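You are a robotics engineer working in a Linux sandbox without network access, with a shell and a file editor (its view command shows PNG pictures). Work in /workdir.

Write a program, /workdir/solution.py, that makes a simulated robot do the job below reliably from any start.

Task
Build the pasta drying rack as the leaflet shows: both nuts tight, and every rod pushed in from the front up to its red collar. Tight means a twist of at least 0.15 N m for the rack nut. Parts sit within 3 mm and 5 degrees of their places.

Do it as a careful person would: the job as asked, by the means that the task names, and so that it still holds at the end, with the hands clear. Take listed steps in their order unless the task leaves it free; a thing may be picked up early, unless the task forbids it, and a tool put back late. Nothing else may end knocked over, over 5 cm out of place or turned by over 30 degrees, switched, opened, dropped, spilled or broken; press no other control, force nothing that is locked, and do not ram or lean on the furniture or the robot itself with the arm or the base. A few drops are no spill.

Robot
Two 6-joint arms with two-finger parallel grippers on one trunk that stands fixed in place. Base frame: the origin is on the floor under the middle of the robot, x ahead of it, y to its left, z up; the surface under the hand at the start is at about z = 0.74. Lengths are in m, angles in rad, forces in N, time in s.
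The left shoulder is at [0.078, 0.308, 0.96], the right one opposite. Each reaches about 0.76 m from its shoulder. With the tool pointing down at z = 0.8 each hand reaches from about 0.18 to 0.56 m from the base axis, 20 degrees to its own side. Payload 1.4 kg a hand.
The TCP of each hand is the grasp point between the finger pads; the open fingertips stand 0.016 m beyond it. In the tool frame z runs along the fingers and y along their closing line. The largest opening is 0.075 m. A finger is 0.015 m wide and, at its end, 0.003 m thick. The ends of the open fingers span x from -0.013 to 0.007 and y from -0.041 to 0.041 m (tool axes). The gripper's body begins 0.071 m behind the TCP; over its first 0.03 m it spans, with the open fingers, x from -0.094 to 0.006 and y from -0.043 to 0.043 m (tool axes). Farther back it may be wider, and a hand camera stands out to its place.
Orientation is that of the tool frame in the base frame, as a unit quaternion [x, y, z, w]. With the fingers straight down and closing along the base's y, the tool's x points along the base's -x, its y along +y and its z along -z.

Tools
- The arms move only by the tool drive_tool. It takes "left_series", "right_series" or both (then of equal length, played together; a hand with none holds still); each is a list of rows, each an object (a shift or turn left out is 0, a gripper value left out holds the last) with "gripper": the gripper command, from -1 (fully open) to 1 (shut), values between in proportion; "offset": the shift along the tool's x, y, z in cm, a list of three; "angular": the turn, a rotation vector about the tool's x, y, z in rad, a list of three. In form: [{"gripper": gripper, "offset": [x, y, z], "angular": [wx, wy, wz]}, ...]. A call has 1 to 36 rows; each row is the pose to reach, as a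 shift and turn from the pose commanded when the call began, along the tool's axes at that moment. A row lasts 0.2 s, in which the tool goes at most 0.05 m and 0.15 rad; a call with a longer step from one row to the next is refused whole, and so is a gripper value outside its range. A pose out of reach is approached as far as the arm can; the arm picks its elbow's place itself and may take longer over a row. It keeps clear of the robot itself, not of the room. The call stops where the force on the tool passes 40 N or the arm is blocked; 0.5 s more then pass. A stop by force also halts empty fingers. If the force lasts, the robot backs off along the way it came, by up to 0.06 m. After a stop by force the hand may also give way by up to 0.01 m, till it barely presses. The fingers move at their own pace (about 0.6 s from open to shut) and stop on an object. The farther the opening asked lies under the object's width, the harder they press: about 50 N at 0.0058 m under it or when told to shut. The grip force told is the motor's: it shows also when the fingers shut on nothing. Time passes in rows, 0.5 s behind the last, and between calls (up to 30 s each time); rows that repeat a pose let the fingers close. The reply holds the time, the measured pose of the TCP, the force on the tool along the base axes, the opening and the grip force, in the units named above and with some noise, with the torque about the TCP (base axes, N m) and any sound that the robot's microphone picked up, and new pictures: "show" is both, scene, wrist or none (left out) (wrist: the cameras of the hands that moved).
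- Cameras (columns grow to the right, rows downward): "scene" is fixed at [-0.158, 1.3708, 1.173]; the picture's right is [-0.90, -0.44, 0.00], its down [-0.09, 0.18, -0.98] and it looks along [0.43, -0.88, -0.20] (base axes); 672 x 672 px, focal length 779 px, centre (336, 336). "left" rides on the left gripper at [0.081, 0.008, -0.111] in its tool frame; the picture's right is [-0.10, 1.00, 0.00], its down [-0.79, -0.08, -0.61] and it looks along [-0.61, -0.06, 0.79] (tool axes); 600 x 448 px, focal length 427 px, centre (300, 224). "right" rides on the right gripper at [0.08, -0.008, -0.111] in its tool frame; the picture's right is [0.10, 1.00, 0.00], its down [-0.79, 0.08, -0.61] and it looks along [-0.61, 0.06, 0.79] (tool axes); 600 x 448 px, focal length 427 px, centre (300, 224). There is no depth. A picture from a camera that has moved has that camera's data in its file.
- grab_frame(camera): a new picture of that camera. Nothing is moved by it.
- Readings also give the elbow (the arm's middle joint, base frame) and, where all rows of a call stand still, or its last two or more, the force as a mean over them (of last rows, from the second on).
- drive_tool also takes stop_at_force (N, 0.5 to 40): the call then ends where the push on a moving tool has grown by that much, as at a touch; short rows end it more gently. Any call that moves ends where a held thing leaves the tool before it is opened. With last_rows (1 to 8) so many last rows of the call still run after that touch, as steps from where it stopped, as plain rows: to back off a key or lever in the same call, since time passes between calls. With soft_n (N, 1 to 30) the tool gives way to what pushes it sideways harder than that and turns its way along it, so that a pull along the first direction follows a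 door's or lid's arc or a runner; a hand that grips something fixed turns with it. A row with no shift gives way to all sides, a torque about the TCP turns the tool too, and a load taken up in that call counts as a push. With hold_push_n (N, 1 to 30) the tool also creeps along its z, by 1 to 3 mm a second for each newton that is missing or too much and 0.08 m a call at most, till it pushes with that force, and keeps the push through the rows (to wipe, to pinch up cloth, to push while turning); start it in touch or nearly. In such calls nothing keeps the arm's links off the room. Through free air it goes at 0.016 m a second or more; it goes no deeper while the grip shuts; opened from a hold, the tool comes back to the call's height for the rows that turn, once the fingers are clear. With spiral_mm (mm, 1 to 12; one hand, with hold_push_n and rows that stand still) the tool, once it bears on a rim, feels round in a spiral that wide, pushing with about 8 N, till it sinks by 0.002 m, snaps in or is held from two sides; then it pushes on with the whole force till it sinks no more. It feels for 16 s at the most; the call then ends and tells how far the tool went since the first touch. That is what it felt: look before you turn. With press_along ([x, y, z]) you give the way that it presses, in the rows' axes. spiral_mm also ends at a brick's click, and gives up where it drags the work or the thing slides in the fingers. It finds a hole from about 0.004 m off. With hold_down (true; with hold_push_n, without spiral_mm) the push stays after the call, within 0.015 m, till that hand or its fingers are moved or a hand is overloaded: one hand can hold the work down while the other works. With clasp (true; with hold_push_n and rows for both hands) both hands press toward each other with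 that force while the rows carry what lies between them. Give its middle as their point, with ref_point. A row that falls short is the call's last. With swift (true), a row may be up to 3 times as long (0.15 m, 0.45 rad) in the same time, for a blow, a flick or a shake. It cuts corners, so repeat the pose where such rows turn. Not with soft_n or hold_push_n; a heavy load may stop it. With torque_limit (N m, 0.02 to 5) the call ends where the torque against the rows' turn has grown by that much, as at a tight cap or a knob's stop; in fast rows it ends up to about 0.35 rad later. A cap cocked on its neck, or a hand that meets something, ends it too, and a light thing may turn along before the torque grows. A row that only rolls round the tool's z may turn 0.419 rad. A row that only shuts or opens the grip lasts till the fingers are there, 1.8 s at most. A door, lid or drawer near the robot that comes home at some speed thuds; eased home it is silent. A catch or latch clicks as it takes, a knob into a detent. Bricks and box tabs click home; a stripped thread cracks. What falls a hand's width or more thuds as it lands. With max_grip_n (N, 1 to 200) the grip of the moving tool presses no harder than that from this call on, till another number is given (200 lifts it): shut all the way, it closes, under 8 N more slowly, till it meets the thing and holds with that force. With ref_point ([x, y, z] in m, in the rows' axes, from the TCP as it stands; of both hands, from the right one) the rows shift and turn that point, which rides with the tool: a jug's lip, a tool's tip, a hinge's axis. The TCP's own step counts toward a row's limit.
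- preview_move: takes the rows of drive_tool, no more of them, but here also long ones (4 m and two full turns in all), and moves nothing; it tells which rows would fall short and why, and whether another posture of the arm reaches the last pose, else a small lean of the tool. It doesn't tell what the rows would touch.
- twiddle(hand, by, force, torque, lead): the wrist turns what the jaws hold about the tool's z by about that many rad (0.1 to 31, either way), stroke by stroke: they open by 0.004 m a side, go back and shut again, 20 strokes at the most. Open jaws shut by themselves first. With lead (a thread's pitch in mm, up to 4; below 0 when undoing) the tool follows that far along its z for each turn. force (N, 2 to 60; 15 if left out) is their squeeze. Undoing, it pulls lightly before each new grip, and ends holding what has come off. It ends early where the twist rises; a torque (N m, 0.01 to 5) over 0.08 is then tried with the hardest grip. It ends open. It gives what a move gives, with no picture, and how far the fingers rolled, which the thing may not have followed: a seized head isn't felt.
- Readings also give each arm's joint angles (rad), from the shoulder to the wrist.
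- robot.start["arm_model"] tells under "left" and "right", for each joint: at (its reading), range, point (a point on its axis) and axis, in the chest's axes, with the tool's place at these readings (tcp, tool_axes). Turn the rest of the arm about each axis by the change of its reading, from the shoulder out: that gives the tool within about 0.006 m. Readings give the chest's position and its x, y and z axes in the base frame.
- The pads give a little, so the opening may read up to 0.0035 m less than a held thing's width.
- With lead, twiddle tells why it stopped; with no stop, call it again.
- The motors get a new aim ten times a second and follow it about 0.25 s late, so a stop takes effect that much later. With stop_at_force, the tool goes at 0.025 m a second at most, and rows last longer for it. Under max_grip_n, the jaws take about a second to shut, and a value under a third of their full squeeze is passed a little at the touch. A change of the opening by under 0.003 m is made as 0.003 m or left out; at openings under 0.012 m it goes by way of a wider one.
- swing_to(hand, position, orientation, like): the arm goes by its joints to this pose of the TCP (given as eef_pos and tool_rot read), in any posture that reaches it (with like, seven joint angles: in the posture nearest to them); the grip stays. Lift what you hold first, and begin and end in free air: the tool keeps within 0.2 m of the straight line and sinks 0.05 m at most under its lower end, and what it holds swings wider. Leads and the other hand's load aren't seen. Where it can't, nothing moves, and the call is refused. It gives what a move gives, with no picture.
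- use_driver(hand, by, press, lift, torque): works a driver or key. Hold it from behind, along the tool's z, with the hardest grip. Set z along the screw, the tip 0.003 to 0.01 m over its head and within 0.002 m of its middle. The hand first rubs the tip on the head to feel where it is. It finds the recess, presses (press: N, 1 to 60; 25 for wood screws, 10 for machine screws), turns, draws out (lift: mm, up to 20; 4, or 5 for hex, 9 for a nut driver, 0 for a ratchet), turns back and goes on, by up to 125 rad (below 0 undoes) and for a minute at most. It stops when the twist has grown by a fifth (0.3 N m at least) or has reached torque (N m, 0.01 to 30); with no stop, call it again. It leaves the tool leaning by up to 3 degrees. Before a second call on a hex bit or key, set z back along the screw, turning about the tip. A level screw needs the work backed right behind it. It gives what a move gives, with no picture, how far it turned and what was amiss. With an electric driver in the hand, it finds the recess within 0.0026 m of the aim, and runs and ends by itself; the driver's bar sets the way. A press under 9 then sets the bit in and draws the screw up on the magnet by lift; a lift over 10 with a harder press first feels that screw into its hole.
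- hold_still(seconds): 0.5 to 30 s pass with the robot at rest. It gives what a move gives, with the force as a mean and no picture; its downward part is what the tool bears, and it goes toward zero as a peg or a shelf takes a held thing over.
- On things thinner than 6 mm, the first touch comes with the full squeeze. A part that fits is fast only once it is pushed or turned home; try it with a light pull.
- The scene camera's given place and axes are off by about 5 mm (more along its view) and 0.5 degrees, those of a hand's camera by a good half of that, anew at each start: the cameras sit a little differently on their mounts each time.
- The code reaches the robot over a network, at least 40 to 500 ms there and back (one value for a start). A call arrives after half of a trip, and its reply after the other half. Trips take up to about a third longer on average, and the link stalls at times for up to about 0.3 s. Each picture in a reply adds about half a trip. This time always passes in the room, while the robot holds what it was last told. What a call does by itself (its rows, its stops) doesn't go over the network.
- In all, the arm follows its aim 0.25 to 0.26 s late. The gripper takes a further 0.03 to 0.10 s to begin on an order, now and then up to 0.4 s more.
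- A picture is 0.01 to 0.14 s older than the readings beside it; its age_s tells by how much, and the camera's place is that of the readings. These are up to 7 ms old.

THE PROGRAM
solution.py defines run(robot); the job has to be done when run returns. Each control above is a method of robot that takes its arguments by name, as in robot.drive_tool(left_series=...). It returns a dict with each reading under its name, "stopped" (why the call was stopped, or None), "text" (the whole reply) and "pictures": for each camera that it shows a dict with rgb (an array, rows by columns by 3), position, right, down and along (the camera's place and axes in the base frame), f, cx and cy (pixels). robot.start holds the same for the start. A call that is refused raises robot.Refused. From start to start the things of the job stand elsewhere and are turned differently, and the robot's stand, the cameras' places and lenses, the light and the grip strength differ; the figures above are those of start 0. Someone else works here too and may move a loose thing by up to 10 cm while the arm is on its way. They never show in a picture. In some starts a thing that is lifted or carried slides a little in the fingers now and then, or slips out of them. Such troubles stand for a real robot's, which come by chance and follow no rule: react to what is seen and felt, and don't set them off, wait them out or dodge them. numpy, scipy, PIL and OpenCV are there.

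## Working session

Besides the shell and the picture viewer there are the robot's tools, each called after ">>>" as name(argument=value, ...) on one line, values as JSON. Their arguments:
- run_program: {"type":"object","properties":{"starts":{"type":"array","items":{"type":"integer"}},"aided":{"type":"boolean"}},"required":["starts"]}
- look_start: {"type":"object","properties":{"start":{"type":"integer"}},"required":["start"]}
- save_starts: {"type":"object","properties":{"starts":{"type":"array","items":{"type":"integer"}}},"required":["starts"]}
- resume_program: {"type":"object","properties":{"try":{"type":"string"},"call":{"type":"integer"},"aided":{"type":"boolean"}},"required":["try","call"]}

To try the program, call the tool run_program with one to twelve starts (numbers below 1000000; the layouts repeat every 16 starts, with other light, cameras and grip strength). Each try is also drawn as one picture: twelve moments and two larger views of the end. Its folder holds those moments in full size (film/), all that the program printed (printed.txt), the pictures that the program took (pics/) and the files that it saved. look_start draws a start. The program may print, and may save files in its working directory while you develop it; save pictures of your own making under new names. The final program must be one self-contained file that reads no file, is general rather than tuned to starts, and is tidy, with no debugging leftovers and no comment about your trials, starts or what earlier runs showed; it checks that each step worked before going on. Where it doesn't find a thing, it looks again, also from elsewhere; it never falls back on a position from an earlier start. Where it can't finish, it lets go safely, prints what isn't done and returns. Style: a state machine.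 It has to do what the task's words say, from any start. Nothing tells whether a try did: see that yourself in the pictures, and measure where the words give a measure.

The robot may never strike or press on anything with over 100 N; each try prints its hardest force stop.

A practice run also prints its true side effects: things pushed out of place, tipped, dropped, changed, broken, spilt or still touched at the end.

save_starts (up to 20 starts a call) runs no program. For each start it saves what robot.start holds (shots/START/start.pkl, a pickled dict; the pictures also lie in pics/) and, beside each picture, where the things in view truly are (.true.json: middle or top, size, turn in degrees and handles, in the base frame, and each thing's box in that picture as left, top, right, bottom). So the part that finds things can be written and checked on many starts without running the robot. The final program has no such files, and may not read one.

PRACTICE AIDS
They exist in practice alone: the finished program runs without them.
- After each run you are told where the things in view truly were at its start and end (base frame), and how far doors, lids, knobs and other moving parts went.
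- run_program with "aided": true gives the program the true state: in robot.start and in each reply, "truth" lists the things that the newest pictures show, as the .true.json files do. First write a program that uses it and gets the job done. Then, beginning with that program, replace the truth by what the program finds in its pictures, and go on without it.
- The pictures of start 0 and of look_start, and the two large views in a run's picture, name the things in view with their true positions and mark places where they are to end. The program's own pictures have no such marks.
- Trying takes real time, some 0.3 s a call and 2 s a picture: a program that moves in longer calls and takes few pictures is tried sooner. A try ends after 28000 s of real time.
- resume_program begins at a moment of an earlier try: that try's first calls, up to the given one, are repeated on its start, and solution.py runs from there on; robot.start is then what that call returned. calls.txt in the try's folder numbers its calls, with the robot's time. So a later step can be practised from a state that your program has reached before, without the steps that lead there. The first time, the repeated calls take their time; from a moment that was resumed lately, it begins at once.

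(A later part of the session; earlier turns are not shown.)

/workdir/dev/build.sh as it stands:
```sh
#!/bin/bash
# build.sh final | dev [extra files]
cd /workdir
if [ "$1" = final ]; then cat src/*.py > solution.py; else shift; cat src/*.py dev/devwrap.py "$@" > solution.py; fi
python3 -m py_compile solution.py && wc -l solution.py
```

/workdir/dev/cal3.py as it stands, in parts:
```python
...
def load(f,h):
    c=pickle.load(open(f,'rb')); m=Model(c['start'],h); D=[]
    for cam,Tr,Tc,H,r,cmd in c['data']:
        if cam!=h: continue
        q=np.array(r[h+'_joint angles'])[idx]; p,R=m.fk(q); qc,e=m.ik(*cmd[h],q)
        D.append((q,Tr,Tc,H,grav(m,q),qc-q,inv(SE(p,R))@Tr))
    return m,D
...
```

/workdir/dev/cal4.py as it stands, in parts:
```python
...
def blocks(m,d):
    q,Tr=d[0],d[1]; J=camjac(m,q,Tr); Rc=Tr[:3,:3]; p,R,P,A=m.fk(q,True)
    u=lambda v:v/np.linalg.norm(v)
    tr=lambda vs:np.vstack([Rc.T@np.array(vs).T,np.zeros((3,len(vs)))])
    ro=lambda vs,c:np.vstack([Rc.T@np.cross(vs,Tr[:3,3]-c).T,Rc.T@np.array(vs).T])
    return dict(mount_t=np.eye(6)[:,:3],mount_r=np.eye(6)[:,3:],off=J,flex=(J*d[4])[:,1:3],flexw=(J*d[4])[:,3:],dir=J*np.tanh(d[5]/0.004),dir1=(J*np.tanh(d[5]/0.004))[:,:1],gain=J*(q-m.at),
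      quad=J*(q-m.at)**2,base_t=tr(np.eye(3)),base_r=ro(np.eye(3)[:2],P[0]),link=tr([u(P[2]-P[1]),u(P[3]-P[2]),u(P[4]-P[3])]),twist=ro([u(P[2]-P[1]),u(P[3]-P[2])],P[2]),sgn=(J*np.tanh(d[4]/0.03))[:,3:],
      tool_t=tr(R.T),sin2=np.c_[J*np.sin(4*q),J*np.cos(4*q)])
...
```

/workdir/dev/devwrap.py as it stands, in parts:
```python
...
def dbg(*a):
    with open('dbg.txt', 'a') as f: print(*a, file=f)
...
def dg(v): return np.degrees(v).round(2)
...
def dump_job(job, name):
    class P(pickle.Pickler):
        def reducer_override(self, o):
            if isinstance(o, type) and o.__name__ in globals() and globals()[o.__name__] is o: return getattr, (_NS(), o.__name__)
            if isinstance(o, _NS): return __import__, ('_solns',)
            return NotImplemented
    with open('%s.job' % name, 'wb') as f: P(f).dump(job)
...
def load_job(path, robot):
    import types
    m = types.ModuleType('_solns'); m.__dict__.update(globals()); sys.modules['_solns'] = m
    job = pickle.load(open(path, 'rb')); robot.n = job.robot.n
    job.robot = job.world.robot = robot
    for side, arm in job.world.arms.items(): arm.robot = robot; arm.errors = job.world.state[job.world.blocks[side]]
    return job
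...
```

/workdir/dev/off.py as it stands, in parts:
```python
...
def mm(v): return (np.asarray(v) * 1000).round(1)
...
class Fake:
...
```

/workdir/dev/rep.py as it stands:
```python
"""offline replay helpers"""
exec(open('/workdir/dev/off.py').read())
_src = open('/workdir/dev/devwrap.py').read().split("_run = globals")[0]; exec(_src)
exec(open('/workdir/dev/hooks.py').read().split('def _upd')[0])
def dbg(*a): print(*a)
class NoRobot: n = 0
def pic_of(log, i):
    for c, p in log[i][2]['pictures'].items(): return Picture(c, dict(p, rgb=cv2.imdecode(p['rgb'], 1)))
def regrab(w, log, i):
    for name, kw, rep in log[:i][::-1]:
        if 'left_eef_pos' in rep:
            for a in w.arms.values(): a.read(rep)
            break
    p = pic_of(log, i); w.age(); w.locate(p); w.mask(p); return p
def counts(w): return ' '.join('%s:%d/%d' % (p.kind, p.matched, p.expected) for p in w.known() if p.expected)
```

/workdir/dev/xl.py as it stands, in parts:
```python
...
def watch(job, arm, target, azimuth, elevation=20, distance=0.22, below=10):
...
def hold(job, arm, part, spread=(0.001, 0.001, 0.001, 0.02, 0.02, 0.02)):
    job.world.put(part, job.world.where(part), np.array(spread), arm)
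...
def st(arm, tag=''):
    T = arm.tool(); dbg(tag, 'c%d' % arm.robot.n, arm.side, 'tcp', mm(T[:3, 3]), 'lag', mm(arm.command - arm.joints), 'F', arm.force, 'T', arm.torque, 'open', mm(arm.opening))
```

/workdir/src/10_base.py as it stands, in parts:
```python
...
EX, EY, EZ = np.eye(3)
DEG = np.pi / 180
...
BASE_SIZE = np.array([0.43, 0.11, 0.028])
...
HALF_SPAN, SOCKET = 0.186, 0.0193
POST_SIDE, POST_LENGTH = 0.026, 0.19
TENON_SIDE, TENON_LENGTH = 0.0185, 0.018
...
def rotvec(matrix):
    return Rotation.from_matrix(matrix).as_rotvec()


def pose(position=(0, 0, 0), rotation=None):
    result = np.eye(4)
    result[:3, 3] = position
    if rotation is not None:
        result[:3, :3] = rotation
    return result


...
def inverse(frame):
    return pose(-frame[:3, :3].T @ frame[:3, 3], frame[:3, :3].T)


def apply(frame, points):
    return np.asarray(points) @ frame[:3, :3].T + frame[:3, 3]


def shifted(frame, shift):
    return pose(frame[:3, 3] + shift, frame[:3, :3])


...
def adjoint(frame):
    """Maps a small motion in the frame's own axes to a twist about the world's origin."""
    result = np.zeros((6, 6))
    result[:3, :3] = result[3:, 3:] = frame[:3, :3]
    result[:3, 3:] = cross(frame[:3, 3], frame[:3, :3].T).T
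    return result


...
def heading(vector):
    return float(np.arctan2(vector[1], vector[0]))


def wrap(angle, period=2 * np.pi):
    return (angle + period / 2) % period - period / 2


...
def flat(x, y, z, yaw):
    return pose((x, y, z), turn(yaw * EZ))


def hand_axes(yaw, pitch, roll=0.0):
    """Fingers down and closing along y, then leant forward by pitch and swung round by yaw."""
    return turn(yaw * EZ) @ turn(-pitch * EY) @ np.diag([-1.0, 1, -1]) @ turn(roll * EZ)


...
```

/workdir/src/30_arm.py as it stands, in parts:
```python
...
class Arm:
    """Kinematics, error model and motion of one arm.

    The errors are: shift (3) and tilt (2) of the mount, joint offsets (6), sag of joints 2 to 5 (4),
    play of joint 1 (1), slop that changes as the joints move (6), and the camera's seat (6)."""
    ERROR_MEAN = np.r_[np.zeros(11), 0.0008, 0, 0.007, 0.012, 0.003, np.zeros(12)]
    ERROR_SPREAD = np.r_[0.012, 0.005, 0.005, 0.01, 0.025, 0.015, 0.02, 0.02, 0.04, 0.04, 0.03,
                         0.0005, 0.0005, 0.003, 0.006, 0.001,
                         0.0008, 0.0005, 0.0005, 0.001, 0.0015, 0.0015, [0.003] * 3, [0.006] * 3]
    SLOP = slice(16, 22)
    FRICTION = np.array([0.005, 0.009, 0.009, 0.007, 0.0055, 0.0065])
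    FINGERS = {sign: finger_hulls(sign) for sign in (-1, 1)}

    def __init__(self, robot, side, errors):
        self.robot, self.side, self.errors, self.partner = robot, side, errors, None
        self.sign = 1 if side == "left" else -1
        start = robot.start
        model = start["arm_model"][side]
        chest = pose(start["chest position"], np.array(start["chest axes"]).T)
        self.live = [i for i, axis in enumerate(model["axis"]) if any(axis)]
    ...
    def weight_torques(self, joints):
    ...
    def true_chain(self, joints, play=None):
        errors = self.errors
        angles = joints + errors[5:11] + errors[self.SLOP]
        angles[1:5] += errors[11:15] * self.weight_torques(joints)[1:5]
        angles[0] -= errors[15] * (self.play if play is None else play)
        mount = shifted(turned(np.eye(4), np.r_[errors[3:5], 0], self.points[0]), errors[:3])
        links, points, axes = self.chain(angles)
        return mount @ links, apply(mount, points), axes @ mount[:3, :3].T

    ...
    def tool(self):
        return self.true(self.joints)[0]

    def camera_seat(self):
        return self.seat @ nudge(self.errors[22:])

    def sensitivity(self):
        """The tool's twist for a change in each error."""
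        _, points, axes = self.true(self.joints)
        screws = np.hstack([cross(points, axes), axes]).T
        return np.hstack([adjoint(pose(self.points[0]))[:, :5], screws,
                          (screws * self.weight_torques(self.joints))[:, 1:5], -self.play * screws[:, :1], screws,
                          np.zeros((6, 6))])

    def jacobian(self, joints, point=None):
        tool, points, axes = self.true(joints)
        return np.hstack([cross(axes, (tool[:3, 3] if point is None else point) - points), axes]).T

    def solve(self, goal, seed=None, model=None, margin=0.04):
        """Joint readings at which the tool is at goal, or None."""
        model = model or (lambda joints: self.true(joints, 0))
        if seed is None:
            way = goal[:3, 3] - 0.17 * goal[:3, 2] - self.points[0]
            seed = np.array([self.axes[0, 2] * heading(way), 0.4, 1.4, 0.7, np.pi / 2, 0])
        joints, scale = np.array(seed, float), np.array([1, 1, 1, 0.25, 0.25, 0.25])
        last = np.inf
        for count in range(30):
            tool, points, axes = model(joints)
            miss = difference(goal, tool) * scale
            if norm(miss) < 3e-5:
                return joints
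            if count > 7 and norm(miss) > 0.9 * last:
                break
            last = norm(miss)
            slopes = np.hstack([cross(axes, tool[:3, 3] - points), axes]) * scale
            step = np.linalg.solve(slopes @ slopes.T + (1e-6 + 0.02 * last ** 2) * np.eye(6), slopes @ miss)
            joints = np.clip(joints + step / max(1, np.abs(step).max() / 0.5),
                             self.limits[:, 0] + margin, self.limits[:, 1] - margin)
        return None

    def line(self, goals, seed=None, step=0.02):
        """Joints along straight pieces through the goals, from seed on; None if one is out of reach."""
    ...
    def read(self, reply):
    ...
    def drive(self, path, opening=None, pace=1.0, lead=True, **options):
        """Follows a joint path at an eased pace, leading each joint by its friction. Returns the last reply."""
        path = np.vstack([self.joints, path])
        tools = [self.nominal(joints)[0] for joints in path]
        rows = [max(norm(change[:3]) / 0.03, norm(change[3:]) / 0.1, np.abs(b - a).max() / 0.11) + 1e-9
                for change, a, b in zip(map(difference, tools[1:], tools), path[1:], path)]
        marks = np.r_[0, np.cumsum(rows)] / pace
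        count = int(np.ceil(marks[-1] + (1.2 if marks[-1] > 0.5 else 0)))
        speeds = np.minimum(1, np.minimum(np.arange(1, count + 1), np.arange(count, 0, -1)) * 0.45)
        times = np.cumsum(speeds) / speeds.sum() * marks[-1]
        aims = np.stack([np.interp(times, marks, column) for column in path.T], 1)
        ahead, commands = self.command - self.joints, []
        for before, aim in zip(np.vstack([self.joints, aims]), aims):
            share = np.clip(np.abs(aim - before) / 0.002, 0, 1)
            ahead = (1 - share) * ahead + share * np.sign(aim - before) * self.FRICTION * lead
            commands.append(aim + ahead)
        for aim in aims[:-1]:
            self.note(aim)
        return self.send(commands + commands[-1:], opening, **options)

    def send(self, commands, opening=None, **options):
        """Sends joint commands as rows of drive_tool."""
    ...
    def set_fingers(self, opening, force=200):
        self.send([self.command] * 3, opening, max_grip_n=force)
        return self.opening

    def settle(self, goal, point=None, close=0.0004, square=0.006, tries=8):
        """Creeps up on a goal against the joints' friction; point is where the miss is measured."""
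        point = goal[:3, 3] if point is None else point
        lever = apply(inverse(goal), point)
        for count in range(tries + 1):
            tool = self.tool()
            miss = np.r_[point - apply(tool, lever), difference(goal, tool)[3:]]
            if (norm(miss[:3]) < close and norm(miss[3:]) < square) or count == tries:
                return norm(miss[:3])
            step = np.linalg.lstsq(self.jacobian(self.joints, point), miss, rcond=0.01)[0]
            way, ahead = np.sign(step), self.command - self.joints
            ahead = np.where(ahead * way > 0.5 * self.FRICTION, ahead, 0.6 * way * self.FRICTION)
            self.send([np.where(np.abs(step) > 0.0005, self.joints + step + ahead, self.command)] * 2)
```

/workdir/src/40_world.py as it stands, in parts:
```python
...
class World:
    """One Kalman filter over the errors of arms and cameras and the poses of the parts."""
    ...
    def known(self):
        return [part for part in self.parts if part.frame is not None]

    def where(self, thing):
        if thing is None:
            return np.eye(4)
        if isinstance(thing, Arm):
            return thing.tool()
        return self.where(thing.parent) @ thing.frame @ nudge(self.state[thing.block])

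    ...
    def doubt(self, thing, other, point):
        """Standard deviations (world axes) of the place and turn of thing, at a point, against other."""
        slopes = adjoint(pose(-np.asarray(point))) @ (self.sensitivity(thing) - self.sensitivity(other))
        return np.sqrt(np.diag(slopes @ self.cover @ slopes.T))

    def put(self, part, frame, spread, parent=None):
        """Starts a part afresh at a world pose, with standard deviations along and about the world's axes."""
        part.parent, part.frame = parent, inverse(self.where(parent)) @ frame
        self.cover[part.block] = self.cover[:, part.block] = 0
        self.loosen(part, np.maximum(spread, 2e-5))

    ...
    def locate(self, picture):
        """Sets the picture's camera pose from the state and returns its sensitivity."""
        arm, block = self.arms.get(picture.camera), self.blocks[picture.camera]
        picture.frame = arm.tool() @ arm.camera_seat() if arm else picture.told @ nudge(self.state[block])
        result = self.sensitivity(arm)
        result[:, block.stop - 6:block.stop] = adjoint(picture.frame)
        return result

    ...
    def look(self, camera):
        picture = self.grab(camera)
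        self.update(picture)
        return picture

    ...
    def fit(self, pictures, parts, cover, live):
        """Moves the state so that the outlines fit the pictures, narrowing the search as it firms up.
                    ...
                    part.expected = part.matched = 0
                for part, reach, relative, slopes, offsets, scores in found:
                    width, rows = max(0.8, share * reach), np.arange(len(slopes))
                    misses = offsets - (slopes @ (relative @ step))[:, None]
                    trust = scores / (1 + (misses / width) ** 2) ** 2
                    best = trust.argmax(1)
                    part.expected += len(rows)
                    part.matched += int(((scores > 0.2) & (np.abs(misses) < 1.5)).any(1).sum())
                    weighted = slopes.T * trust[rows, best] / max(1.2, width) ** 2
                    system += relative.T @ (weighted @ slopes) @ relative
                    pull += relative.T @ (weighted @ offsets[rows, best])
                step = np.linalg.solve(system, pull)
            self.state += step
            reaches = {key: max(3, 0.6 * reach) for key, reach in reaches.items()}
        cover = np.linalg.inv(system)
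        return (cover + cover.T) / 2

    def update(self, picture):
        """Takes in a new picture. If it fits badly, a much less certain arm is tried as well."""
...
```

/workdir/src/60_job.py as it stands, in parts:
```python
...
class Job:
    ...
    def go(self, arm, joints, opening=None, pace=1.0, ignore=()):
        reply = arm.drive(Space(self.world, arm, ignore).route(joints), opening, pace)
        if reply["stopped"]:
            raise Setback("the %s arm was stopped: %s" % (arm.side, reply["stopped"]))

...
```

```bash
cd /workdir && cat > dev/an6.py <<'EOF'
exec(open('/workdir/dev/rep.py').read())
run = sys.argv[1]
log = pickle.load(open(run + '/log.pkl', 'rb')); jf = glob.glob(run + '/c*.job')[0]; n0 = int(jf.split('/c')[-1][:-4])
job = load_job(jf, NoRobot()); w = job.world
idx = [i for i, e in enumerate(log) if e[0] == 'grab_frame' and 'scene' not in e[2]['pictures']]
first = {}
for i in idx:
    if i > n0: p = regrab(w, log, i); w.update(p); first[i] = p.frame
data = []; state = w.state.copy()
for i in idx:
    w.state[:] = state; p = regrab(w, log, i); arm = w.arms[p.camera]; b = w.blocks[p.camera]
    if i in first:
        d = inverse(arm.seat) @ inverse(arm.tool()) @ first[i]; w.state[b.stop - 6:b.stop] = np.r_[d[:3, 3], rotvec(d[:3, :3])]
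    cov = np.eye(len(w.state)) * 1e-12; k = np.arange(b.stop - 6, b.stop); cov[k, k] = np.r_[[0.003] * 3, [0.008] * 3] ** 2
    cov = w.fit([p], w.known(), cov, True); w.locate(p)
    prev = [e for e in log[:i] if e[0] == 'drive_tool' and p.camera + '_series' in e[1]]
    qs = [np.array(e[2][p.camera + '_joint angles'])[arm.live] for e in prev[-2:]]
    data.append((i, p.camera, arm.joints.copy(), qs[-1] - qs[0], p.frame.copy(), cov[np.ix_(k, k)], sum(q.matched for q in w.known()), sum(q.expected for q in w.known()), log[i][2]['pictures'][p.camera].get('age_s')))
tr = {}
for e in log:
    for t in e[2].get('truth', []): tr[(t['name'], tuple(t['centre']))] = t
pickle.dump((log[0][2], data, [(p.kind, w.where(p)) for p in w.known()], list(tr.values()), state), open(run + '/cams.pkl', 'wb'))
EOF
(python3 dev/an6.py runs/007_start0 & python3 dev/an6.py runs/007_start9; wait; python3 dev/an6.py runs/007_start7) 2>&1 | tail -5
cat > dev/an7.py <<'EOF'
exec(open('/workdir/dev/off.py').read())
from scipy.optimize import least_squares
np.set_printoptions(precision=1, suppress=True, linewidth=200)
for run in sys.argv[1:]:
    start, data, parts, tr, state = pickle.load(open(run + '/cams.pkl', 'rb'))
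    class R: pass
    r = R(); r.start = start; w = World(r); w.state[:] = state
    T = [t for t in tr if t['name'] == 'rack base'][0]; B = [f for k, f in parts if k == 'base'][0]
    print(run, 'gauge', mm(B[:3, 3] - T['centre']))
    for side, arm in w.arms.items():
        D = [d for d in data if d[1] == side and d[6] > 60]; arm.errors[Arm.SLOP] = 0
        rows = []
        for i, _, q, dq, F, C, m, e, age in D:
            arm.joints = q; arm.play = np.sign(dq[0]); cam = arm.tool() @ arm.camera_seat(); E = inverse(cam) @ F
            S = adjoint(inverse(cam)) @ arm.sensitivity(); S[:, 22:] = np.eye(6)
            rows.append((np.r_[E[:3, 3], rotvec(E[:3, :3])], S, C, q, dq, arm.weight_torques(q), i))
        keep = np.r_[0:16, 22:28]
        for name, feat, sd in [('now', lambda q, dq, g: np.zeros((6, 0)), 1), ('scale', lambda q, dq, g: np.diag(q - arm.rest), 0.01), ('dir', lambda q, dq, g: np.diag(np.sign(dq)), 0.003), ('sgn', lambda q, dq, g: np.diag(np.tanh(g / 0.03)), 0.005),
                               ('sincos', lambda q, dq, g: np.c_[np.diag(np.sin(q)), np.diag(np.cos(q))], 0.01)]:
            A = [np.c_[S[:, keep], S[:, 5:11] @ feat(q, dq, g)] for e, S, C, q, dq, g, i in rows]; b = [x[0] for x in rows]
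            W0 = [np.linalg.inv(x[2] * 2 + x[1][:, 5:11] @ np.diag(Arm.ERROR_SPREAD[Arm.SLOP] ** 2) @ x[1][:, 5:11].T) for x in rows]; W = W0
            n = A[0].shape[1]; pr = np.diag(1 / np.r_[Arm.ERROR_SPREAD[keep] * 2, [sd] * (n - 22)] ** 2)
            for it in range(5):
                x = np.linalg.solve(sum(a.T @ u @ a for a, u in zip(A, W)) + pr, sum(a.T @ u @ e for a, u, e in zip(A, W, b)))
                res = np.array([e - a @ x for a, e in zip(A, b)]); chi = np.array([e @ u @ e for e, u in zip(res, W0)]); W = [u / (1 + c / 15) for u, c in zip(W0, chi)]
            print('  ', side, name, 'chi med %.1f mean %.1f' % (np.median(chi), np.minimum(chi, 50).mean()), mm(x[22:]), 'out', [(rows[k][6], int(c)) for k, c in enumerate(chi) if c > 30])
            if name == 'now':
                print('      params', mm(x[:22] + arm.errors[keep]))
                for k, c in enumerate(chi):
                    if c > 100: print('      ', rows[k][6], 'q', rows[k][3], 'g', rows[k][5], 'as joints', mm(np.linalg.lstsq(rows[k][1][:, 5:11], res[k], rcond=1e-3)[0]))
EOF
python3 dev/an7.py runs/007_start0 runs/007_start9 runs/007_start7
```

```text
runs/007_start0 gauge [ 8.1 -3.1  0.1]
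   left now chi med 4.3 mean 7.9 [] out [(51, 387), (63, 2210), (95, 70)]
      params [ -7.   -2.9   1.3  -0.6 -14.2   3.2   2.6  -6.7 -61.3  11.2  13.2   0.7   0.8   6.7  11.7   2.2  -0.3   5.   -2.1   2.3  -0.8  -2.8]
       51 q [ 1.7 -1.3  2.9  0.7  2.2  1.9] g [ 0.  -1.5  6.4  1.3 -0.3 -0. ] as joints [ 21.6 -15.8   4.6  -7.7  12.4  -0.5]
       63 q [ 0.8 -1.3  2.5  1.1  1.4  1.1] g [ 0.  -2.3  5.7  1.4  0.1 -0. ] as joints [-160.9  -18.6    5.   -11.1 -110.   -43.1]
   left scale chi med 4.1 mean 7.8 [ 1.4  0.9  1.  -0.3  1.3 -0.5] out [(51, 354), (63, 2183), (95, 74)]
   left dir chi med 3.4 mean 7.4 [-0.  -0.4  0.3 -0.5 -0.9 -0.4] out [(51, 401), (63, 2210), (95, 68)]
   left sgn chi med 3.6 mean 7.3 [ 0.  12.6 -0.   2.1  2.1  1.2] out [(51, 55), (63, 1537), (95, 68)]
   left sincos chi med 3.7 mean 7.7 [ 1.3 -0.8 -3.6  0.9  1.9 -0.8 -0.7 12.8  0.6  1.1  0.4 -0.6] out [(51, 218), (63, 1892), (95, 77)]
   right now chi med 4.8 mean 6.6 [] out [(164, 31)]
      params [ 16.8  -5.2  -0.7  -3.1 -23.5 -12.4  19.1  -5.4  35.6 -45.1 -22.8   0.4   1.    5.5  12.    2.7   1.8  -1.5  -2.8 -12.3   2.4   0.3]
   right scale chi med 4.0 mean 5.8 [ 1.1  2.5  4.2  3.4 -0.9 -0.1] out []
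   right dir chi med 4.9 mean 6.0 [-0.1  0.1  0.6 -0.2 -0.7 -0.6] out []
   right sgn chi med 4.3 mean 6.4 [ 0.   0.  -0.   1.   0.8  0.8] out [(164, 33)]
   right sincos chi med 3.4 mean 5.4 [ 2.5  2.8  0.5  4.6  3.8 -0.1  2.2  3.4 -4.8 -0.6  5.3  0.1] out []
runs/007_start9 gauge [ 4.5  1.4 -0. ]
   left now chi med 4.8 mean 6.7 [] out [(62, 88)]
      params [  8.4  -2.2  -1.   -2.7 -26.6  10.7  17.1  -1.2  14.4  43.4  -6.5   0.5   0.3   8.1  14.2   2.3  -2.4  -0.   -1.3  -2.9  -2.4   0.2]
   left scale chi med 3.8 mean 5.7 [ 1.7  7.8  3.8  3.2 -0.  -0.5] out [(62, 91)]
   left dir chi med 4.4 mean 6.5 [-0.1 -0.2  0.2 -0.4 -0.6 -0.7] out [(62, 79)]
   left sgn chi med 4.1 mean 4.7 [ 0.   6.  -0.   2.4  1.   0.8] out []
   left sincos chi med 4.3 mean 5.0 [ 2.   5.5 -2.6  4.6 -0.3 -0.8  0.4 12.2 -3.6  1.1  2.  -1. ] out []
   right now chi med 7.0 mean 10.2 [] out [(7, 40), (135, 154)]
      params [  9.6   0.1   0.3  -1.3 -15.5   4.   -0.1   7.6   5.8   5.9 -20.4   0.7   0.4   5.9  12.4   2.4   0.5  -2.4   4.4   2.8  -1.1  -2. ]
       135 q [ 0.5  0.8  2.1 -1.   0.9 -1.5] g [ 0.  10.   3.9  1.6  0.2  0. ] as joints [-28.7 -13.5   2.1  22.7 -28.1 -11.8]
   right scale chi med 3.2 mean 6.2 [ 3.6  0.1  7.7  6.3 -0.2 -0.3] out [(135, 169)]
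   right dir chi med 6.4 mean 9.2 [-0.  -0.2  0.4 -0.7 -0.6 -0.5] out [(7, 31), (135, 165)]
   right sgn chi med 6.5 mean 9.5 [0.  0.  0.1 2.1 1.4 1.3] out [(7, 31), (135, 154)]
   right sincos chi med 3.2 mean 5.9 [ 5.8  0.1  2.4  6.9  0.3 -0.3  1.9 -0.2 -9.  -1.8  1.3 -0.6] out [(135, 171)]
runs/007_start7 gauge [ 9.5 -3.1 -0.2]
   left now chi med 5.0 mean 9.3 [] out [(44, 77), (46, 162), (55, 146)]
      params [ 13.4   1.5  -1.6   2.9 -11.3  -3.3   7.2 -10.8  21.5 -19.6  42.3   0.3   0.7   6.5  10.9   2.9  -1.2   0.2  -3.9  -0.1   1.5  -0.4]
       46 q [ 1.   0.4  2.6 -1.1  1.6 -1.3] g [ 0.   7.   3.4  1.8 -0.   0. ] as joints [ -6.1 -36.6  28.3  12.3  -6.5  -3.8]
       55 q [ 0.3 -0.2  2.7 -0.2  0.9 -1.5] g [0.  3.3 5.2 1.3 0.3 0. ] as joints [-16.4 -58.2  -3.   74.6  -4.3 -13.9]
   left scale chi med 4.6 mean 8.5 [ 1.1 -1.5  5.2  3.4  1.4 -0.2] out [(44, 90), (46, 133), (55, 133)]
   left dir chi med 4.5 mean 8.9 [-0.2 -0.   0.3 -0.4 -0.9 -0.5] out [(44, 79), (46, 161), (55, 143)]
   left sgn chi med 4.1 mean 8.4 [ 0.   0.  -0.2  2.8  1.7  1.3] out [(44, 78), (46, 140), (55, 142)]
   left sincos chi med 4.6 mean 8.3 [ 2.2 -1.1 -4.3  4.7  3.  -0.3  1.5  6.4 -5.1 -2.7  0.6  0. ] out [(44, 85), (46, 121), (55, 131)]
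   right now chi med 4.0 mean 6.6 [] out [(20, 31), (107, 30)]
      params [  2.1  -5.6   0.7  -3.6 -15.4  -8.7   2.4   1.3 -31.9 -21.8  29.8   0.6   0.4   5.3   9.1   2.3  -0.2   0.2  -2.1  -2.3  -2.2  -0.7]
   right scale chi med 3.7 mean 6.4 [ 0.2  2.8  2.5  1.4  0.2 -0.2] out [(20, 32)]
   right dir chi med 3.9 mean 6.4 [ 0.2 -0.2 -0.1 -0.3 -0.7 -0.1] out [(20, 30)]
   right sgn chi med 4.0 mean 6.2 [ 0.  -0.   0.   2.   1.2  0.5] out [(20, 30)]
   right sincos chi med 3.8 mean 6.2 [ 1.4  4.  -2.7  2.7  2.1 -0.2  2.2  3.9 -2.1  0.5  2.4 -0.1] out []
```

```bash
cd /workdir && cat > dev/ed.py <<'EOF'
def sub(path, old, new, count=1):
    s = open(path).read(); assert old in s, (path, old); open(path, 'w').write(s.replace(old, new, count))
def between(path, a, b, new):
    s = open(path).read(); i = s.index(a); j = s.index(b, i) if b else len(s); open(path, 'w').write(s[:i] + new + s[j:])
EOF
python3 - <<'EOF'
exec(open('dev/ed.py').read())
A = 'src/30_arm.py'
between(A, "    ERROR_MEAN =", "    SLOP =", '''    ERROR_MEAN = np.r_[0.005, 0, 0, 0, -0.018, np.zeros(6), 0.0006, 0.0006, 0.006, 0.01, 0.0025, np.zeros(12)]
    ERROR_SPREAD = np.r_[0.01, 0.005, 0.005, 0.008, 0.012, 0.015, 0.02, 0.02, 0.04, 0.04, 0.03,
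                         0.0004, 0.0004, 0.002, 0.004, 0.0007,
                         0.001, 0.0008, 0.0008, 0.0015, 0.0015, 0.0015, [0.003] * 3, [0.006] * 3]
''')
sub(A, "    FINGERS =", "    BACKLASH = np.array([0, 0.006, 0, 0.002, 0.0013, 0])\n    STIFFNESS = np.array([80, 80, 80, 10, 10, 10])\n    FINGERS =")
sub(A, "        angles = joints + errors[5:11] + errors[self.SLOP]\n        angles[1:5] += errors[11:15] * self.weight_torques(joints)[1:5]\n",
"""        torques = self.weight_torques(joints)
        angles = joints + errors[5:11] + errors[self.SLOP] + self.BACKLASH * np.tanh(torques / 0.03)
        angles[1:5] += errors[11:15] * torques[1:5]
""")
sub(A, "    def solve(self, goal,", '''    def give(self, joints, force, point=None):
        """How far the commands have to lead the joints for the tool to exert a force."""
        return self.jacobian(joints, point)[:3].T @ force / self.STIFFNESS

    def solve(self, goal,''')
sub(A, "        ahead, commands = self.command - self.joints, []\n", "        weight = 9.81 * self.load * EZ\n        ahead, commands = self.command - self.joints - self.give(self.joints, weight), []\n")
sub(A, "commands.append(aim + ahead)", "commands.append(aim + ahead + self.give(aim, weight))")
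sub(A, "        for count in range(tries + 1):\n", "        sag = self.give(self.joints, 9.81 * self.load * EZ)\n        for count in range(tries + 1):\n")
sub(A, "way, ahead = np.sign(step), self.command - self.joints", "way, ahead = np.sign(step), self.command - self.joints - sag")
sub(A, "self.joints + step + ahead, self.command)", "self.joints + step + ahead + sag, self.command)")
W = 'src/40_world.py'
sub(W, "weighted = slopes.T * trust[rows, best] / max(1.2, width) ** 2", "weighted = slopes.T * trust[rows, best] / max(1.0, width) ** 2 / (1 + len(rows) / 60)")
EOF
cat > dev/x2.py <<'EOF'

def dev_main(robot):
    job = load_job('/workdir/runs/007_start0/c42.job', robot); w = job.world
    L, R = job.arms
    post = max(job.posts, key=lambda p: w.where(p)[1, 3]); P = w.where(post)
    yaw = wrap(heading(P[:3, 0]) + 0.3, np.pi / 2) - 0.3; dbg('yaw', dg(yaw))
    grip = pose(apply(P, (0, 0, POST_LENGTH - 0.02)), hand_axes(yaw, 35 * DEG))
    pre = grip @ pose((0, 0, -0.05))
    job.go(L, L.solve(pre), 0.06); w.look('left')
    P = w.where(post); grip = pose(apply(P, (0, 0, POST_LENGTH - 0.02)), grip[:3, :3])
    L.drive(L.line([grip])); L.settle(grip, tries=2); w.look('left'); st(L)
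    L.set_fingers(0); st(L, 'closed'); hold(job, L, post); w.look('left'); L.load = 0.1
    L.drive(L.line([shifted(L.tool(), 0.06 * EZ)]), pace=0.5); st(L, 'lifted'); w.look('left'); w.look('scene'); tr(job, 'post')
    k = round(wrap(heading(w.where(post)[:3, 0]) - yaw - heading(w.where(job.base)[:3, 0])) / (np.pi / 2))
    seat = lambda h=0: w.where(job.base) @ flat(HALF_SPAN, 0, BASE_SIZE[2] / 2 + h, k * np.pi / 2)
    def rel(tag):
        E = inverse(seat()) @ w.where(post); dbg(tag, 'tip', mm(apply(E, (0, 0, -TENON_LENGTH))), 'rot', dg(rotvec(E[:3, :3])), 'doubt', mm(w.doubt(post, job.base, seat()[:3, 3])))
    job.go(L, L.solve(seat(0.035) @ inverse(post.frame))); st(L, 'above'); rel('above')
    watch(job, R, seat()[:3, 3] + 0.015 * EZ, -80, 35, 0.22, 18); w.look('scene'); rel('seen')
    watch(job, R, seat()[:3, 3] + 0.015 * EZ, -130, 35, 0.22, 18); rel('seen')
    for i in range(2):
        L.settle(seat(0.023) @ inverse(post.frame), seat(0.005)[:3, 3], close=0.0008, square=0.015, tries=6); rel('settled'); w.look('right'); rel('seen')
    dump_job(job, 'c%d' % robot.n)
    J = L.jacobian(L.joints)
    step = np.linalg.solve(J, np.r_[0, 0, -0.004, 0, 0, 0])
    L.command = L.joints + np.sign(step) * L.FRICTION + L.give(L.joints, 1.0 * EZ)
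    for i in range(12):
        step = np.linalg.solve(L.jacobian(L.joints), np.r_[0, 0, -0.004, 0, 0, 0])
        L.send([L.command + step] * 2); st(L, 'down %d' % i); rel('    ')
        if i % 3 == 2: w.look('right'); rel('   seen'); tr(job, 'rack post')
EOF
dev/build.sh dev dev/hooks.py dev/xl.py dev/x2.py
```

```text
1186 solution.py
```

>>> resume_program(try="007_start0", call=42, aided=true)

```text
start 0: the program ran to its end; ended at 153 s after 47 calls; force stops 0; side effects: rack post0 is still touched; picture: runs/008_start0/film.png
truly, at the start (base frame, m): rack base middle [0.381, -0.014, 0.754], turned 89.0 degrees; rack post middle [0.501, 0.163, 0.87], turned -69.0 degrees; rack post middle [0.567, -0.005, 0.87], turned -69.0 degrees; rack beam middle [0.259, 0.018, 0.752], turned -95.0 degrees; drying rod middle [0.492, 0.373, 0.759], turned -105.0 degrees; drying rod middle [0.483, 0.339, 0.759], turned -105.0 degrees; drying rod middle [0.475, 0.308, 0.759], turned -105.0 degrees; drying rod middle [0.466, 0.276, 0.759], turned -105.0 degrees; drying rod middle [0.433, -0.31, 0.759], turned -105.0 degrees; drying rod middle [0.425, -0.342, 0.759], turned -105.0 degrees; drying rod middle [0.416, -0.374, 0.759], turned -105.0 degrees; drying rod middle [0.407, -0.406, 0.759], turned -105.0 degrees; drying rod middle [0.398, -0.439, 0.759], turned -105.0 degrees; rack nut middle [0.253, 0.316, 0.75], turned -93.0 degrees; rod cradle middle [0.479, 0.324, 0.75], turned -105.0 degrees; rod cradle middle [0.416, -0.374, 0.75], turned -105.0 degrees
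truly, at the end (base frame, m): rack base middle [0.381, -0.014, 0.754], turned 89.0 degrees; rack post middle [0.388, 0.173, 0.872], turned -90.0 degrees; rack post middle [0.567, -0.005, 0.87], turned -69.0 degrees; rack beam middle [0.259, 0.018, 0.752], turned -95.0 degrees; drying rod middle [0.492, 0.373, 0.759], turned -105.0 degrees; drying rod middle [0.483, 0.339, 0.759], turned -105.0 degrees; drying rod middle [0.475, 0.308, 0.759], turned -105.0 degrees; drying rod middle [0.466, 0.276, 0.759], turned -105.0 degrees; drying rod middle [0.433, -0.31, 0.759], turned -105.0 degrees; drying rod middle [0.425, -0.342, 0.759], turned -105.0 degrees; drying rod middle [0.416, -0.374, 0.759], turned -105.0 degrees; drying rod middle [0.407, -0.406, 0.759], turned -105.0 degrees; drying rod middle [0.398, -0.439, 0.759], turned -105.0 degrees; rack nut middle [0.253, 0.316, 0.75], turned -93.0 degrees; post rest middle [0.534, 0.079, 0.753], turned -69.0 degrees; rod cradle middle [0.479, 0.324, 0.75], turned -105.0 degrees
```

```bash
cd /workdir/runs/008_start0 && cut -c1-190 dbg.txt | grep -v "post rest\|0.567" | head -80
```

```text
yaw 20.87
  pic 1 c44 left jump [0.6 0.2 1.5] [-0.12 -0.4  -0.02] 0.5s post:4/45 rod:13/13,7/7,18/18
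  pic 2 c48 left jump [ 0.6  0.2 -0.2] [ 0.    0.02 -0.02] 0.2s post:49/52 rod:19/19,9/9,14/14,22/25
 c48 left tcp [509.9 160.4 935.6] lag [-1.  -8.1 10.4  1.9 -6.8  5.3] F [-1.9  0.  -0.6] T [ 0.03 -0.12  0.01] open 60.0
closed c49 left tcp [510.  160.1 935.2] lag [-0.5 -8.6  9.5  3.6 -4.3  5. ] F [ 1.2  0.2 -0.2] T [ 0.02 -0.01  0.02] open 25.5
  pic 3 c50 left jump [-0. -0.  0.] [-0.   -0.01 -0.  ] 0.3s post:26/28 rod:19/19,9/9,14/14,22/25
lifted c51 left tcp [509.3 159.  994.8] lag [  0.4   2.2 -12.6  -2.2  -0.1  -1.3] F [-5.4  3.5 -3.2] T [-0.03 -0.06  0.  ] open 25.5
  pic 4 c52 left jump [ 0. -0.  0.] [-0.01 -0.02 -0.  ] 0.1s post:27/29 rod:1/5
  pic 5 c53 scene jump [ 0.2 -0.   0.3] [ 0.    0.03 -0.  ] 0.2s base:144/160 beam:46/48 rest:82/82 post:45/50,48/92 nut:15/22 rod:58/98,67/97,49/96,62/97,24/59,72/97,47/58,21/58,40/58
   T {'name': 'rack post', 'centre': [0.502, 0.162, 0.929], 'yaw': -69.0, 'tilt': 1, 'foot_top_z': [0.807, 1.051]}
above c54 left tcp [390.6 168.  969.1] lag [ -0.5 -12.3  -2.8 -13.7  -1.5  -6.8] F [ 1.3 -0.4  0.4] T [0.03 0.13 0.07] open 25.5
above tip [ 0.6 -2.6 14.9] rot [-0.27  0.01 -0.19] doubt [ 0.9  0.8  0.6  3.9  7.  19.2]
watch (0, -10, 0.04)
  pic 6 c56 right jump [ 1.7 -0.2  5.9] [ 0.75 -0.52  0.26] 1.1s base:44/49 beam:30/37 rest:4/11 post:43/53 nut:16/22 rod:25/77,49/69,31/67,60/77
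  pic 7 c57 scene jump [ 0.4 -0.1  0.1] [-0.    0.02 -0.01] 0.3s base:132/148 beam:46/48 rest:72/93 post:91/95,80/93 nut:15/22 rod:58/98,65/97,48/96,64/97,22/59,71/97,41/58,19/58,44/58
seen tip [ 0.2 -4.6 14.8] rot [-0.51  0.06  0.01] doubt [ 0.4  0.8  0.4  3.8  4.4 14.6]
watch (0, -10, 0.08)
  pic 8 c59 right jump [ 0.7 -1.6  3.4] [ 0.45 -0.41  0.24] 0.7s base:47/55 beam:13/15 rest:34/39 post:37/54 nut:5/22 rod:47/71,50/67,32/69,56/68
seen tip [ 0.1 -4.9 14.7] rot [-0.47  0.05  0.06] doubt [ 0.3  0.5  0.3  3.4  4.1 14.3]
settled tip [-0.6  0.6  5.9] rot [ 0.04 -0.05  0.03] doubt [ 0.3  0.5  0.3  3.4  4.1 14.3]
  pic 9 c66 right jump [ 0. -0. -0.] [ 0.02 -0.01  0.01] 0.7s base:43/49 beam:13/15 rest:35/39 post:46/59 nut:7/22 rod:40/70,50/66,31/71,56/68
seen tip [-0.7  0.6  5.9] rot [ 0.08 -0.05  0.11] doubt [ 0.4  0.5  0.3  3.2  3.8 14.1]
settled tip [0.9 0.4 4.9] rot [ 0.07 -0.06 -0.13] doubt [ 0.4  0.5  0.3  3.2  3.8 14.2]
  pic 10 c73 right jump [0.  0.1 0.1] [ 0.03 -0.    0.02] 0.8s base:38/45 beam:13/15 rest:34/39 post:44/59 nut:4/22 rod:41/70,52/67,38/74,54/68
seen tip [0.7 0.5 5. ] rot [ 0.13 -0.06 -0.03] doubt [ 0.4  0.5  0.3  3.   3.5 13.9]
down 0 c74 left tcp [393.3 169.2 958.7] lag [  9.3   6.7  18.1 -32.1   7.1   4.7] F [ 1.3 -0.8  2. ] T [ 0.05  0.13 -0.05] open 25.5
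     tip [-0.6  0.9  4.8] rot [ 0.11 -0.08  0.31] doubt [ 0.4  0.5  0.3  3.   3.5 13.9]
down 1 c75 left tcp [393.3 169.2 955.4] lag [  9.1   8.9  17.9 -31.7   7.3   4.7] F [ 2.1 -1.1  0.2] T [0.04 0.06 0.02] open 25.5
     tip [-0.4  1.3  1.5] rot [ 0.23 -0.15  0.31] doubt [ 0.4  0.5  0.3  3.   3.5 13.9]
down 2 c76 left tcp [392.7 169.5 952.4] lag [  8.6  12.4  18.2 -35.1   7.5   4.8] F [ 1.7 -1.5  1.6] T [ 0.04  0.14 -0.01] open 25.5
     tip [-0.6  0.7 -1.5] rot [ 0.24 -0.16  0.3 ] doubt [ 0.3  0.5  0.3  3.   3.5 13.9]
  pic 11 c77 right jump [-0.   0.1  0. ] [ 0.02 -0.01  0.  ] 1.0s base:33/42 beam:13/15 rest:34/38 post:34/49 nut:5/22 rod:42/70,50/66,34/71,56/68
   seen tip [-0.7  0.6 -1.5] rot [ 0.25 -0.16  0.36] doubt [ 0.4  0.4  0.3  2.9  3.4 13.7]
   T {'name': 'rack post', 'centre': [0.384, 0.173, 0.889], 'yaw': -90.0, 'tilt': 0, 'foot_top_z': [0.766, 1.011]}
down 3 c78 left tcp [392.4 169.7 952.1] lag [  8.   17.6  27.2 -47.3   7.4   5. ] F [ 2.4 -0.9  4.4] T [ 0.01  0.22 -0.05] open 25.5
     tip [-0.7  0.8 -1.8] rot [ 0.35 -0.19  0.36] doubt [ 0.4  0.4  0.3  3.   3.4 13.7]
down 4 c79 left tcp [393.8 169.4 952. ] lag [  9.1  21.9  35.1 -50.4   5.5   5. ] F [ 2.6 -1.9  5.8] T [0.03 0.3  0.  ] open 25.5
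     tip [-0.1  3.9 -1.9] rot [ 0.86 -0.31  0.42] doubt [ 0.4  0.4  0.3  3.   3.4 13.7]
down 5 c80 left tcp [396.2 169.4 951.6] lag [  9.3  24.   43.2 -50.2   0.4   7.2] F [ 2.1 -1.2  5.8] T [0.06 0.3  0.02] open 25.5
     tip [-0.3  8.3 -2.3] rot [ 1.5  -0.25  0.47] doubt [ 0.4  0.5  0.3  3.   3.4 13.7]
  pic 12 c81 right jump [-0.1  0.1  0. ] [ 0.01 -0.    0.  ] 0.7s base:32/44 beam:13/15 rest:34/38 post:3/50 nut:6/22 rod:43/70,49/75,39/74,54/68
   seen tip [-0.3  8.3 -2.2] rot [ 1.52 -0.25  0.49] doubt [ 0.5  0.5  0.3  3.1  3.5 13.7]
   T {'name': 'rack post', 'centre': [0.386, 0.173, 0.888], 'yaw': -90.0, 'tilt': 1, 'foot_top_z': [0.766, 1.01]}
down 6 c82 left tcp [395.6 169.4 941.7] lag [  8.5  18.8  25.6 -29.9   2.    5.2] F [ 0.9 -0.5  1. ] T [-0.01  0.09 -0.01] open 25.5
     tip [ -0.    7.3 -12.1] rot [ 1.36 -0.33  0.54] doubt [ 0.5  0.5  0.3  3.   3.5 13.7]
down 7 c83 left tcp [395.5 169.6 938. ] lag [ 10.   22.6  21.5 -26.    1.4   5.3] F [0.7 0.5 1.3] T [ 0.04  0.08 -0.04] open 25.5
     tip [ -0.1   7.7 -15.8] rot [ 1.56 -0.38  0.56] doubt [ 0.5  0.5  0.3  3.1  3.5 13.7]
down 8 c84 left tcp [395.3 169.7 935.4] lag [ 10.1  25.9  23.1 -29.1   1.4   5.5] F [ 0.9 -1.1  3.4] T [0.03 0.18 0.04] open 25.5
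     tip [ -0.1   7.9 -18.4] rot [ 1.65 -0.42  0.56] doubt [ 0.5  0.5  0.3  3.1  3.5 13.7]
  pic 13 c85 right jump [-0.1  0.   0. ] [-0. -0.  0.] 0.6s base:25/37 beam:13/15 rest:33/38 post:2/48 nut:6/22 rod:43/71,54/73,39/73,56/68
   seen tip [ -0.1   8.  -18.4] rot [ 1.67 -0.42  0.57] doubt [ 0.6  0.5  0.3  3.1  3.6 13.7]
   T {'name': 'rack post', 'centre': [0.385, 0.173, 0.872], 'yaw': -90.0, 'tilt': 1, 'foot_top_z': [0.75, 0.994]}
down 9 c86 left tcp [395.5 169.6 935.3] lag [  9.9  29.4  35.6 -44.9   1.7   5.5] F [ 0.7 -1.2  7.4] T [0.08 0.31 0.  ] open 25.5
     tip [  0.1   8.2 -18.5] rot [ 1.67 -0.44  0.56] doubt [ 0.6  0.5  0.3  3.1  3.6 13.7]
down 10 c87 left tcp [396.6 169.5 935.1] lag [  8.   33.5  44.3 -51.8  -0.8   5.4] F [ 0.4 -0.5  7.4] T [ 0.11  0.33 -0.01] open 25.5
     tip [  0.2  10.4 -18.7] rot [ 2.03 -0.46  0.64] doubt [ 0.6  0.5  0.4  3.1  3.6 13.7]
down 11 c88 left tcp [399.5 169.3 934.9] lag [  8.   38.7  47.2 -42.9  -5.8   9.6] F [ 0.1 -1.   8.9] T [ 0.1   0.29 -0.05] open 25.5
     tip [  0.5  16.5 -18.8] rot [ 3.01 -0.5   0.6 ] doubt [ 0.6  0.5  0.4  3.2  3.6 13.7]
  pic 14 c89 right jump [-0.1  0.1  0. ] [ 0.01 -0.    0.01] 0.7s base:23/43 beam:13/14 rest:33/38 post:1/46 nut:8/22 rod:42/71,53/83,36/74,51/68
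   seen tip [  0.5  16.5 -18.8] rot [ 3.02 -0.5   0.62] doubt [ 0.7  0.5  0.4  3.2  3.6 13.7]
   T {'name': 'rack post', 'centre': [0.388, 0.173, 0.872], 'yaw': -90.0, 'tilt': 2, 'foot_top_z': [0.75, 0.995]}
real s 48 calls 89
```

```bash
cd /workdir && cat > dev/an8.py <<'EOF'
exec(open('/workdir/dev/off.py').read())
import re
w = World(Fake(0)); side = 'left'
log = pickle.load(open(sys.argv[1] + '/log.pkl', 'rb')); L = []; Tq = []
for line in open(sys.argv[1] + '/dbg.txt'):
    m = re.search(r'c(\d+) (\w+) tcp .* lag \[([^\]]*)\] F \[([^\]]*)\] T \[([^\]]*)\]', line)
    if m:
        arm = w.arms[m[2]]; rep = log[int(m[1]) - int(sys.argv[2])][2]
        if 'left_eef_pos' not in rep: continue
        arm.read(rep); lag, F, T = (np.array(m[k].split(), float) for k in (3, 4, 5))
        L.append(lag / 1000); Tq.append(-arm.jacobian(arm.joints).T @ np.r_[F, T]); print(m[1], lag, Tq[-1].round(2))
L, Tq = np.array(L), np.array(Tq)
print('kp', (L * Tq).sum(0) / (L * L).sum(0))
EOF
python3 dev/an8.py runs/008_start0 42
```

```text
49 [-0.5 -8.6  9.5  3.6 -4.3  5. ] [ 0.26 -0.05  0.22  0.23 -0.11 -0.02]
51 [  0.4   2.2 -12.6  -2.2  -0.1  -1.3] [ 0.84 -1.2  -2.24 -1.6  -0.19  0.19]
54 [ -0.5 -12.3  -2.8 -13.7  -1.5  -6.8] [ 0.1   0.    0.36  0.21 -0.03 -0.06]
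74 [  9.3   6.7  18.1 -32.1   7.1   4.7] [-0.15  0.53  0.93  0.37  0.04  0.04]
75 [  9.1   8.9  17.9 -31.7   7.3   4.7] [-0.09  0.03  0.66  0.49  0.03 -0.04]
76 [  8.6  12.4  18.2 -35.1   7.5   4.8] [-0.29  0.42  0.99  0.48  0.13 -0.03]
78 [  8.   17.6  27.2 -47.3   7.4   5. ] [-0.04  1.28  1.95  0.73  0.01  0.02]
79 [  9.1  21.9  35.1 -50.4   5.5   5. ] [-0.29  1.67  2.5   0.9   0.11 -0.06]
80 [  9.3  24.   43.2 -50.2   0.4   7.2] [-0.11  1.66  2.29  0.73 -0.   -0.03]
82 [  8.5  18.8  25.6 -29.9   2.    5.2] [-0.06  0.28  0.55  0.24  0.05 -0.02]
83 [ 10.   22.6  21.5 -26.    1.4   5.3] [ 0.21  0.35  0.46  0.12 -0.13  0.08]
84 [ 10.1  25.9  23.1 -29.1   1.4   5.5] [-0.2   0.99  1.31  0.4   0.07 -0.06]
86 [  9.9  29.4  35.6 -44.9   1.7   5.5] [-0.29  2.16  2.43  0.56  0.04  0.  ]
87 [  8.   33.5  44.3 -51.8  -0.8   5.4] [-0.11  2.11  2.24  0.41 -0.06  0.06]
88 [  8.   38.7  47.2 -42.9  -5.8   9.6] [-0.35  2.67  2.78  0.6   0.01  0.06]
kp [-16.0681  55.4448  56.4263 -12.8439   8.7899   0.9493]
```

```bash
cd /workdir && cat > dev/x4.py <<'EOF'

def dev_main(robot):
    job = load_job('/workdir/runs/008_start0/c73.job', robot); w = job.world
    L, R = job.arms
    post = [p for p in job.posts if p.parent is L][0]
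    k = round(wrap(heading(w.where(post)[:3, 0]) - heading(w.where(job.base)[:3, 0])) / (np.pi / 2))
    seat = lambda h=0: w.where(job.base) @ flat(HALF_SPAN, 0, BASE_SIZE[2] / 2 + h, k * np.pi / 2)
    def rel(tag):
        E = inverse(seat()) @ w.where(post); dbg(tag, 'tip', mm(apply(E, (0, 0, -TENON_LENGTH))), 'rot', dg(rotvec(E[:3, :3])))
    L.drive(L.line([seat(0.016) @ inverse(post.frame)])); st(L, 'down'); rel('    ')
    for f in (2, 4, 6, 8, 10, 14, 18, 22, 26, 15, 5, 0):
        h = max(0, (inverse(seat()) @ w.where(post))[2, 3] - 0.002)
        q = L.solve(seat(h) @ inverse(post.frame), L.joints)
        c = q + L.give(q, (1 - f) * EZ, seat()[:3, 3])
        L.send(list(np.linspace(L.command, c, 4)[1:]) + [c]); st(L, 'push %d' % f); rel('    '); dbg('      q-joints', mm(q - L.joints))
        if f in (10, 26): w.look('right'); tr(job, 'rack post')
    L.load = 0; L.set_fingers(0.05); w.put(post, seat(), np.array([0.5e-3] * 3 + [0.02] * 3), job.base)
    L.drive(L.line([L.tool() @ pose((0, 0, -0.05))])); w.look('left'); w.look('right'); w.look('scene'); rel('free'); tr(job, 'rack post')
    dump_job(job, 'c%d' % robot.n)
EOF
dev/build.sh dev dev/hooks.py dev/xl.py dev/x4.py
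```

```text
1175 solution.py
```

>>> resume_program(try="008_start0", call=73, aided=true)

```text
start 0: the program ran to its end; ended at 161 s after 20 calls; force stops 0; side effects: none; picture: runs/009_start0/film.png
truly, at the start (base frame, m): rack base middle [0.381, -0.014, 0.754], turned 89.0 degrees; rack post middle [0.501, 0.163, 0.87], turned -69.0 degrees; rack post middle [0.567, -0.005, 0.87], turned -69.0 degrees; rack beam middle [0.259, 0.018, 0.752], turned -95.0 degrees; drying rod middle [0.492, 0.373, 0.759], turned -105.0 degrees; drying rod middle [0.483, 0.339, 0.759], turned -105.0 degrees; drying rod middle [0.475, 0.308, 0.759], turned -105.0 degrees; drying rod middle [0.466, 0.276, 0.759], turned -105.0 degrees; drying rod middle [0.433, -0.31, 0.759], turned -105.0 degrees; drying rod middle [0.425, -0.342, 0.759], turned -105.0 degrees; drying rod middle [0.416, -0.374, 0.759], turned -105.0 degrees; drying rod middle [0.407, -0.406, 0.759], turned -105.0 degrees; drying rod middle [0.398, -0.439, 0.759], turned -105.0 degrees; rack nut middle [0.253, 0.316, 0.75], turned -93.0 degrees; rod cradle middle [0.479, 0.324, 0.75], turned -105.0 degrees; rod cradle middle [0.416, -0.374, 0.75], turned -105.0 degrees
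truly, at the end (base frame, m): rack base middle [0.381, -0.014, 0.754], turned 89.0 degrees; rack post middle [0.383, 0.172, 0.872], turned -91.0 degrees; rack post middle [0.567, -0.005, 0.87], turned -69.0 degrees; rack beam middle [0.259, 0.018, 0.752], turned -95.0 degrees; drying rod middle [0.492, 0.373, 0.759], turned -105.0 degrees; drying rod middle [0.483, 0.339, 0.759], turned -105.0 degrees; drying rod middle [0.475, 0.308, 0.759], turned -105.0 degrees; drying rod middle [0.466, 0.276, 0.759], turned -105.0 degrees; drying rod middle [0.433, -0.31, 0.759], turned -105.0 degrees; drying rod middle [0.425, -0.342, 0.759], turned -105.0 degrees; drying rod middle [0.416, -0.374, 0.759], turned -105.0 degrees; drying rod middle [0.407, -0.406, 0.759], turned -105.0 degrees; drying rod middle [0.398, -0.439, 0.759], turned -105.0 degrees; rack nut middle [0.253, 0.316, 0.75], turned -93.0 degrees; post rest middle [0.534, 0.079, 0.753], turned -69.0 degrees; rod cradle middle [0.479, 0.324, 0.75], turned -105.0 degrees
```

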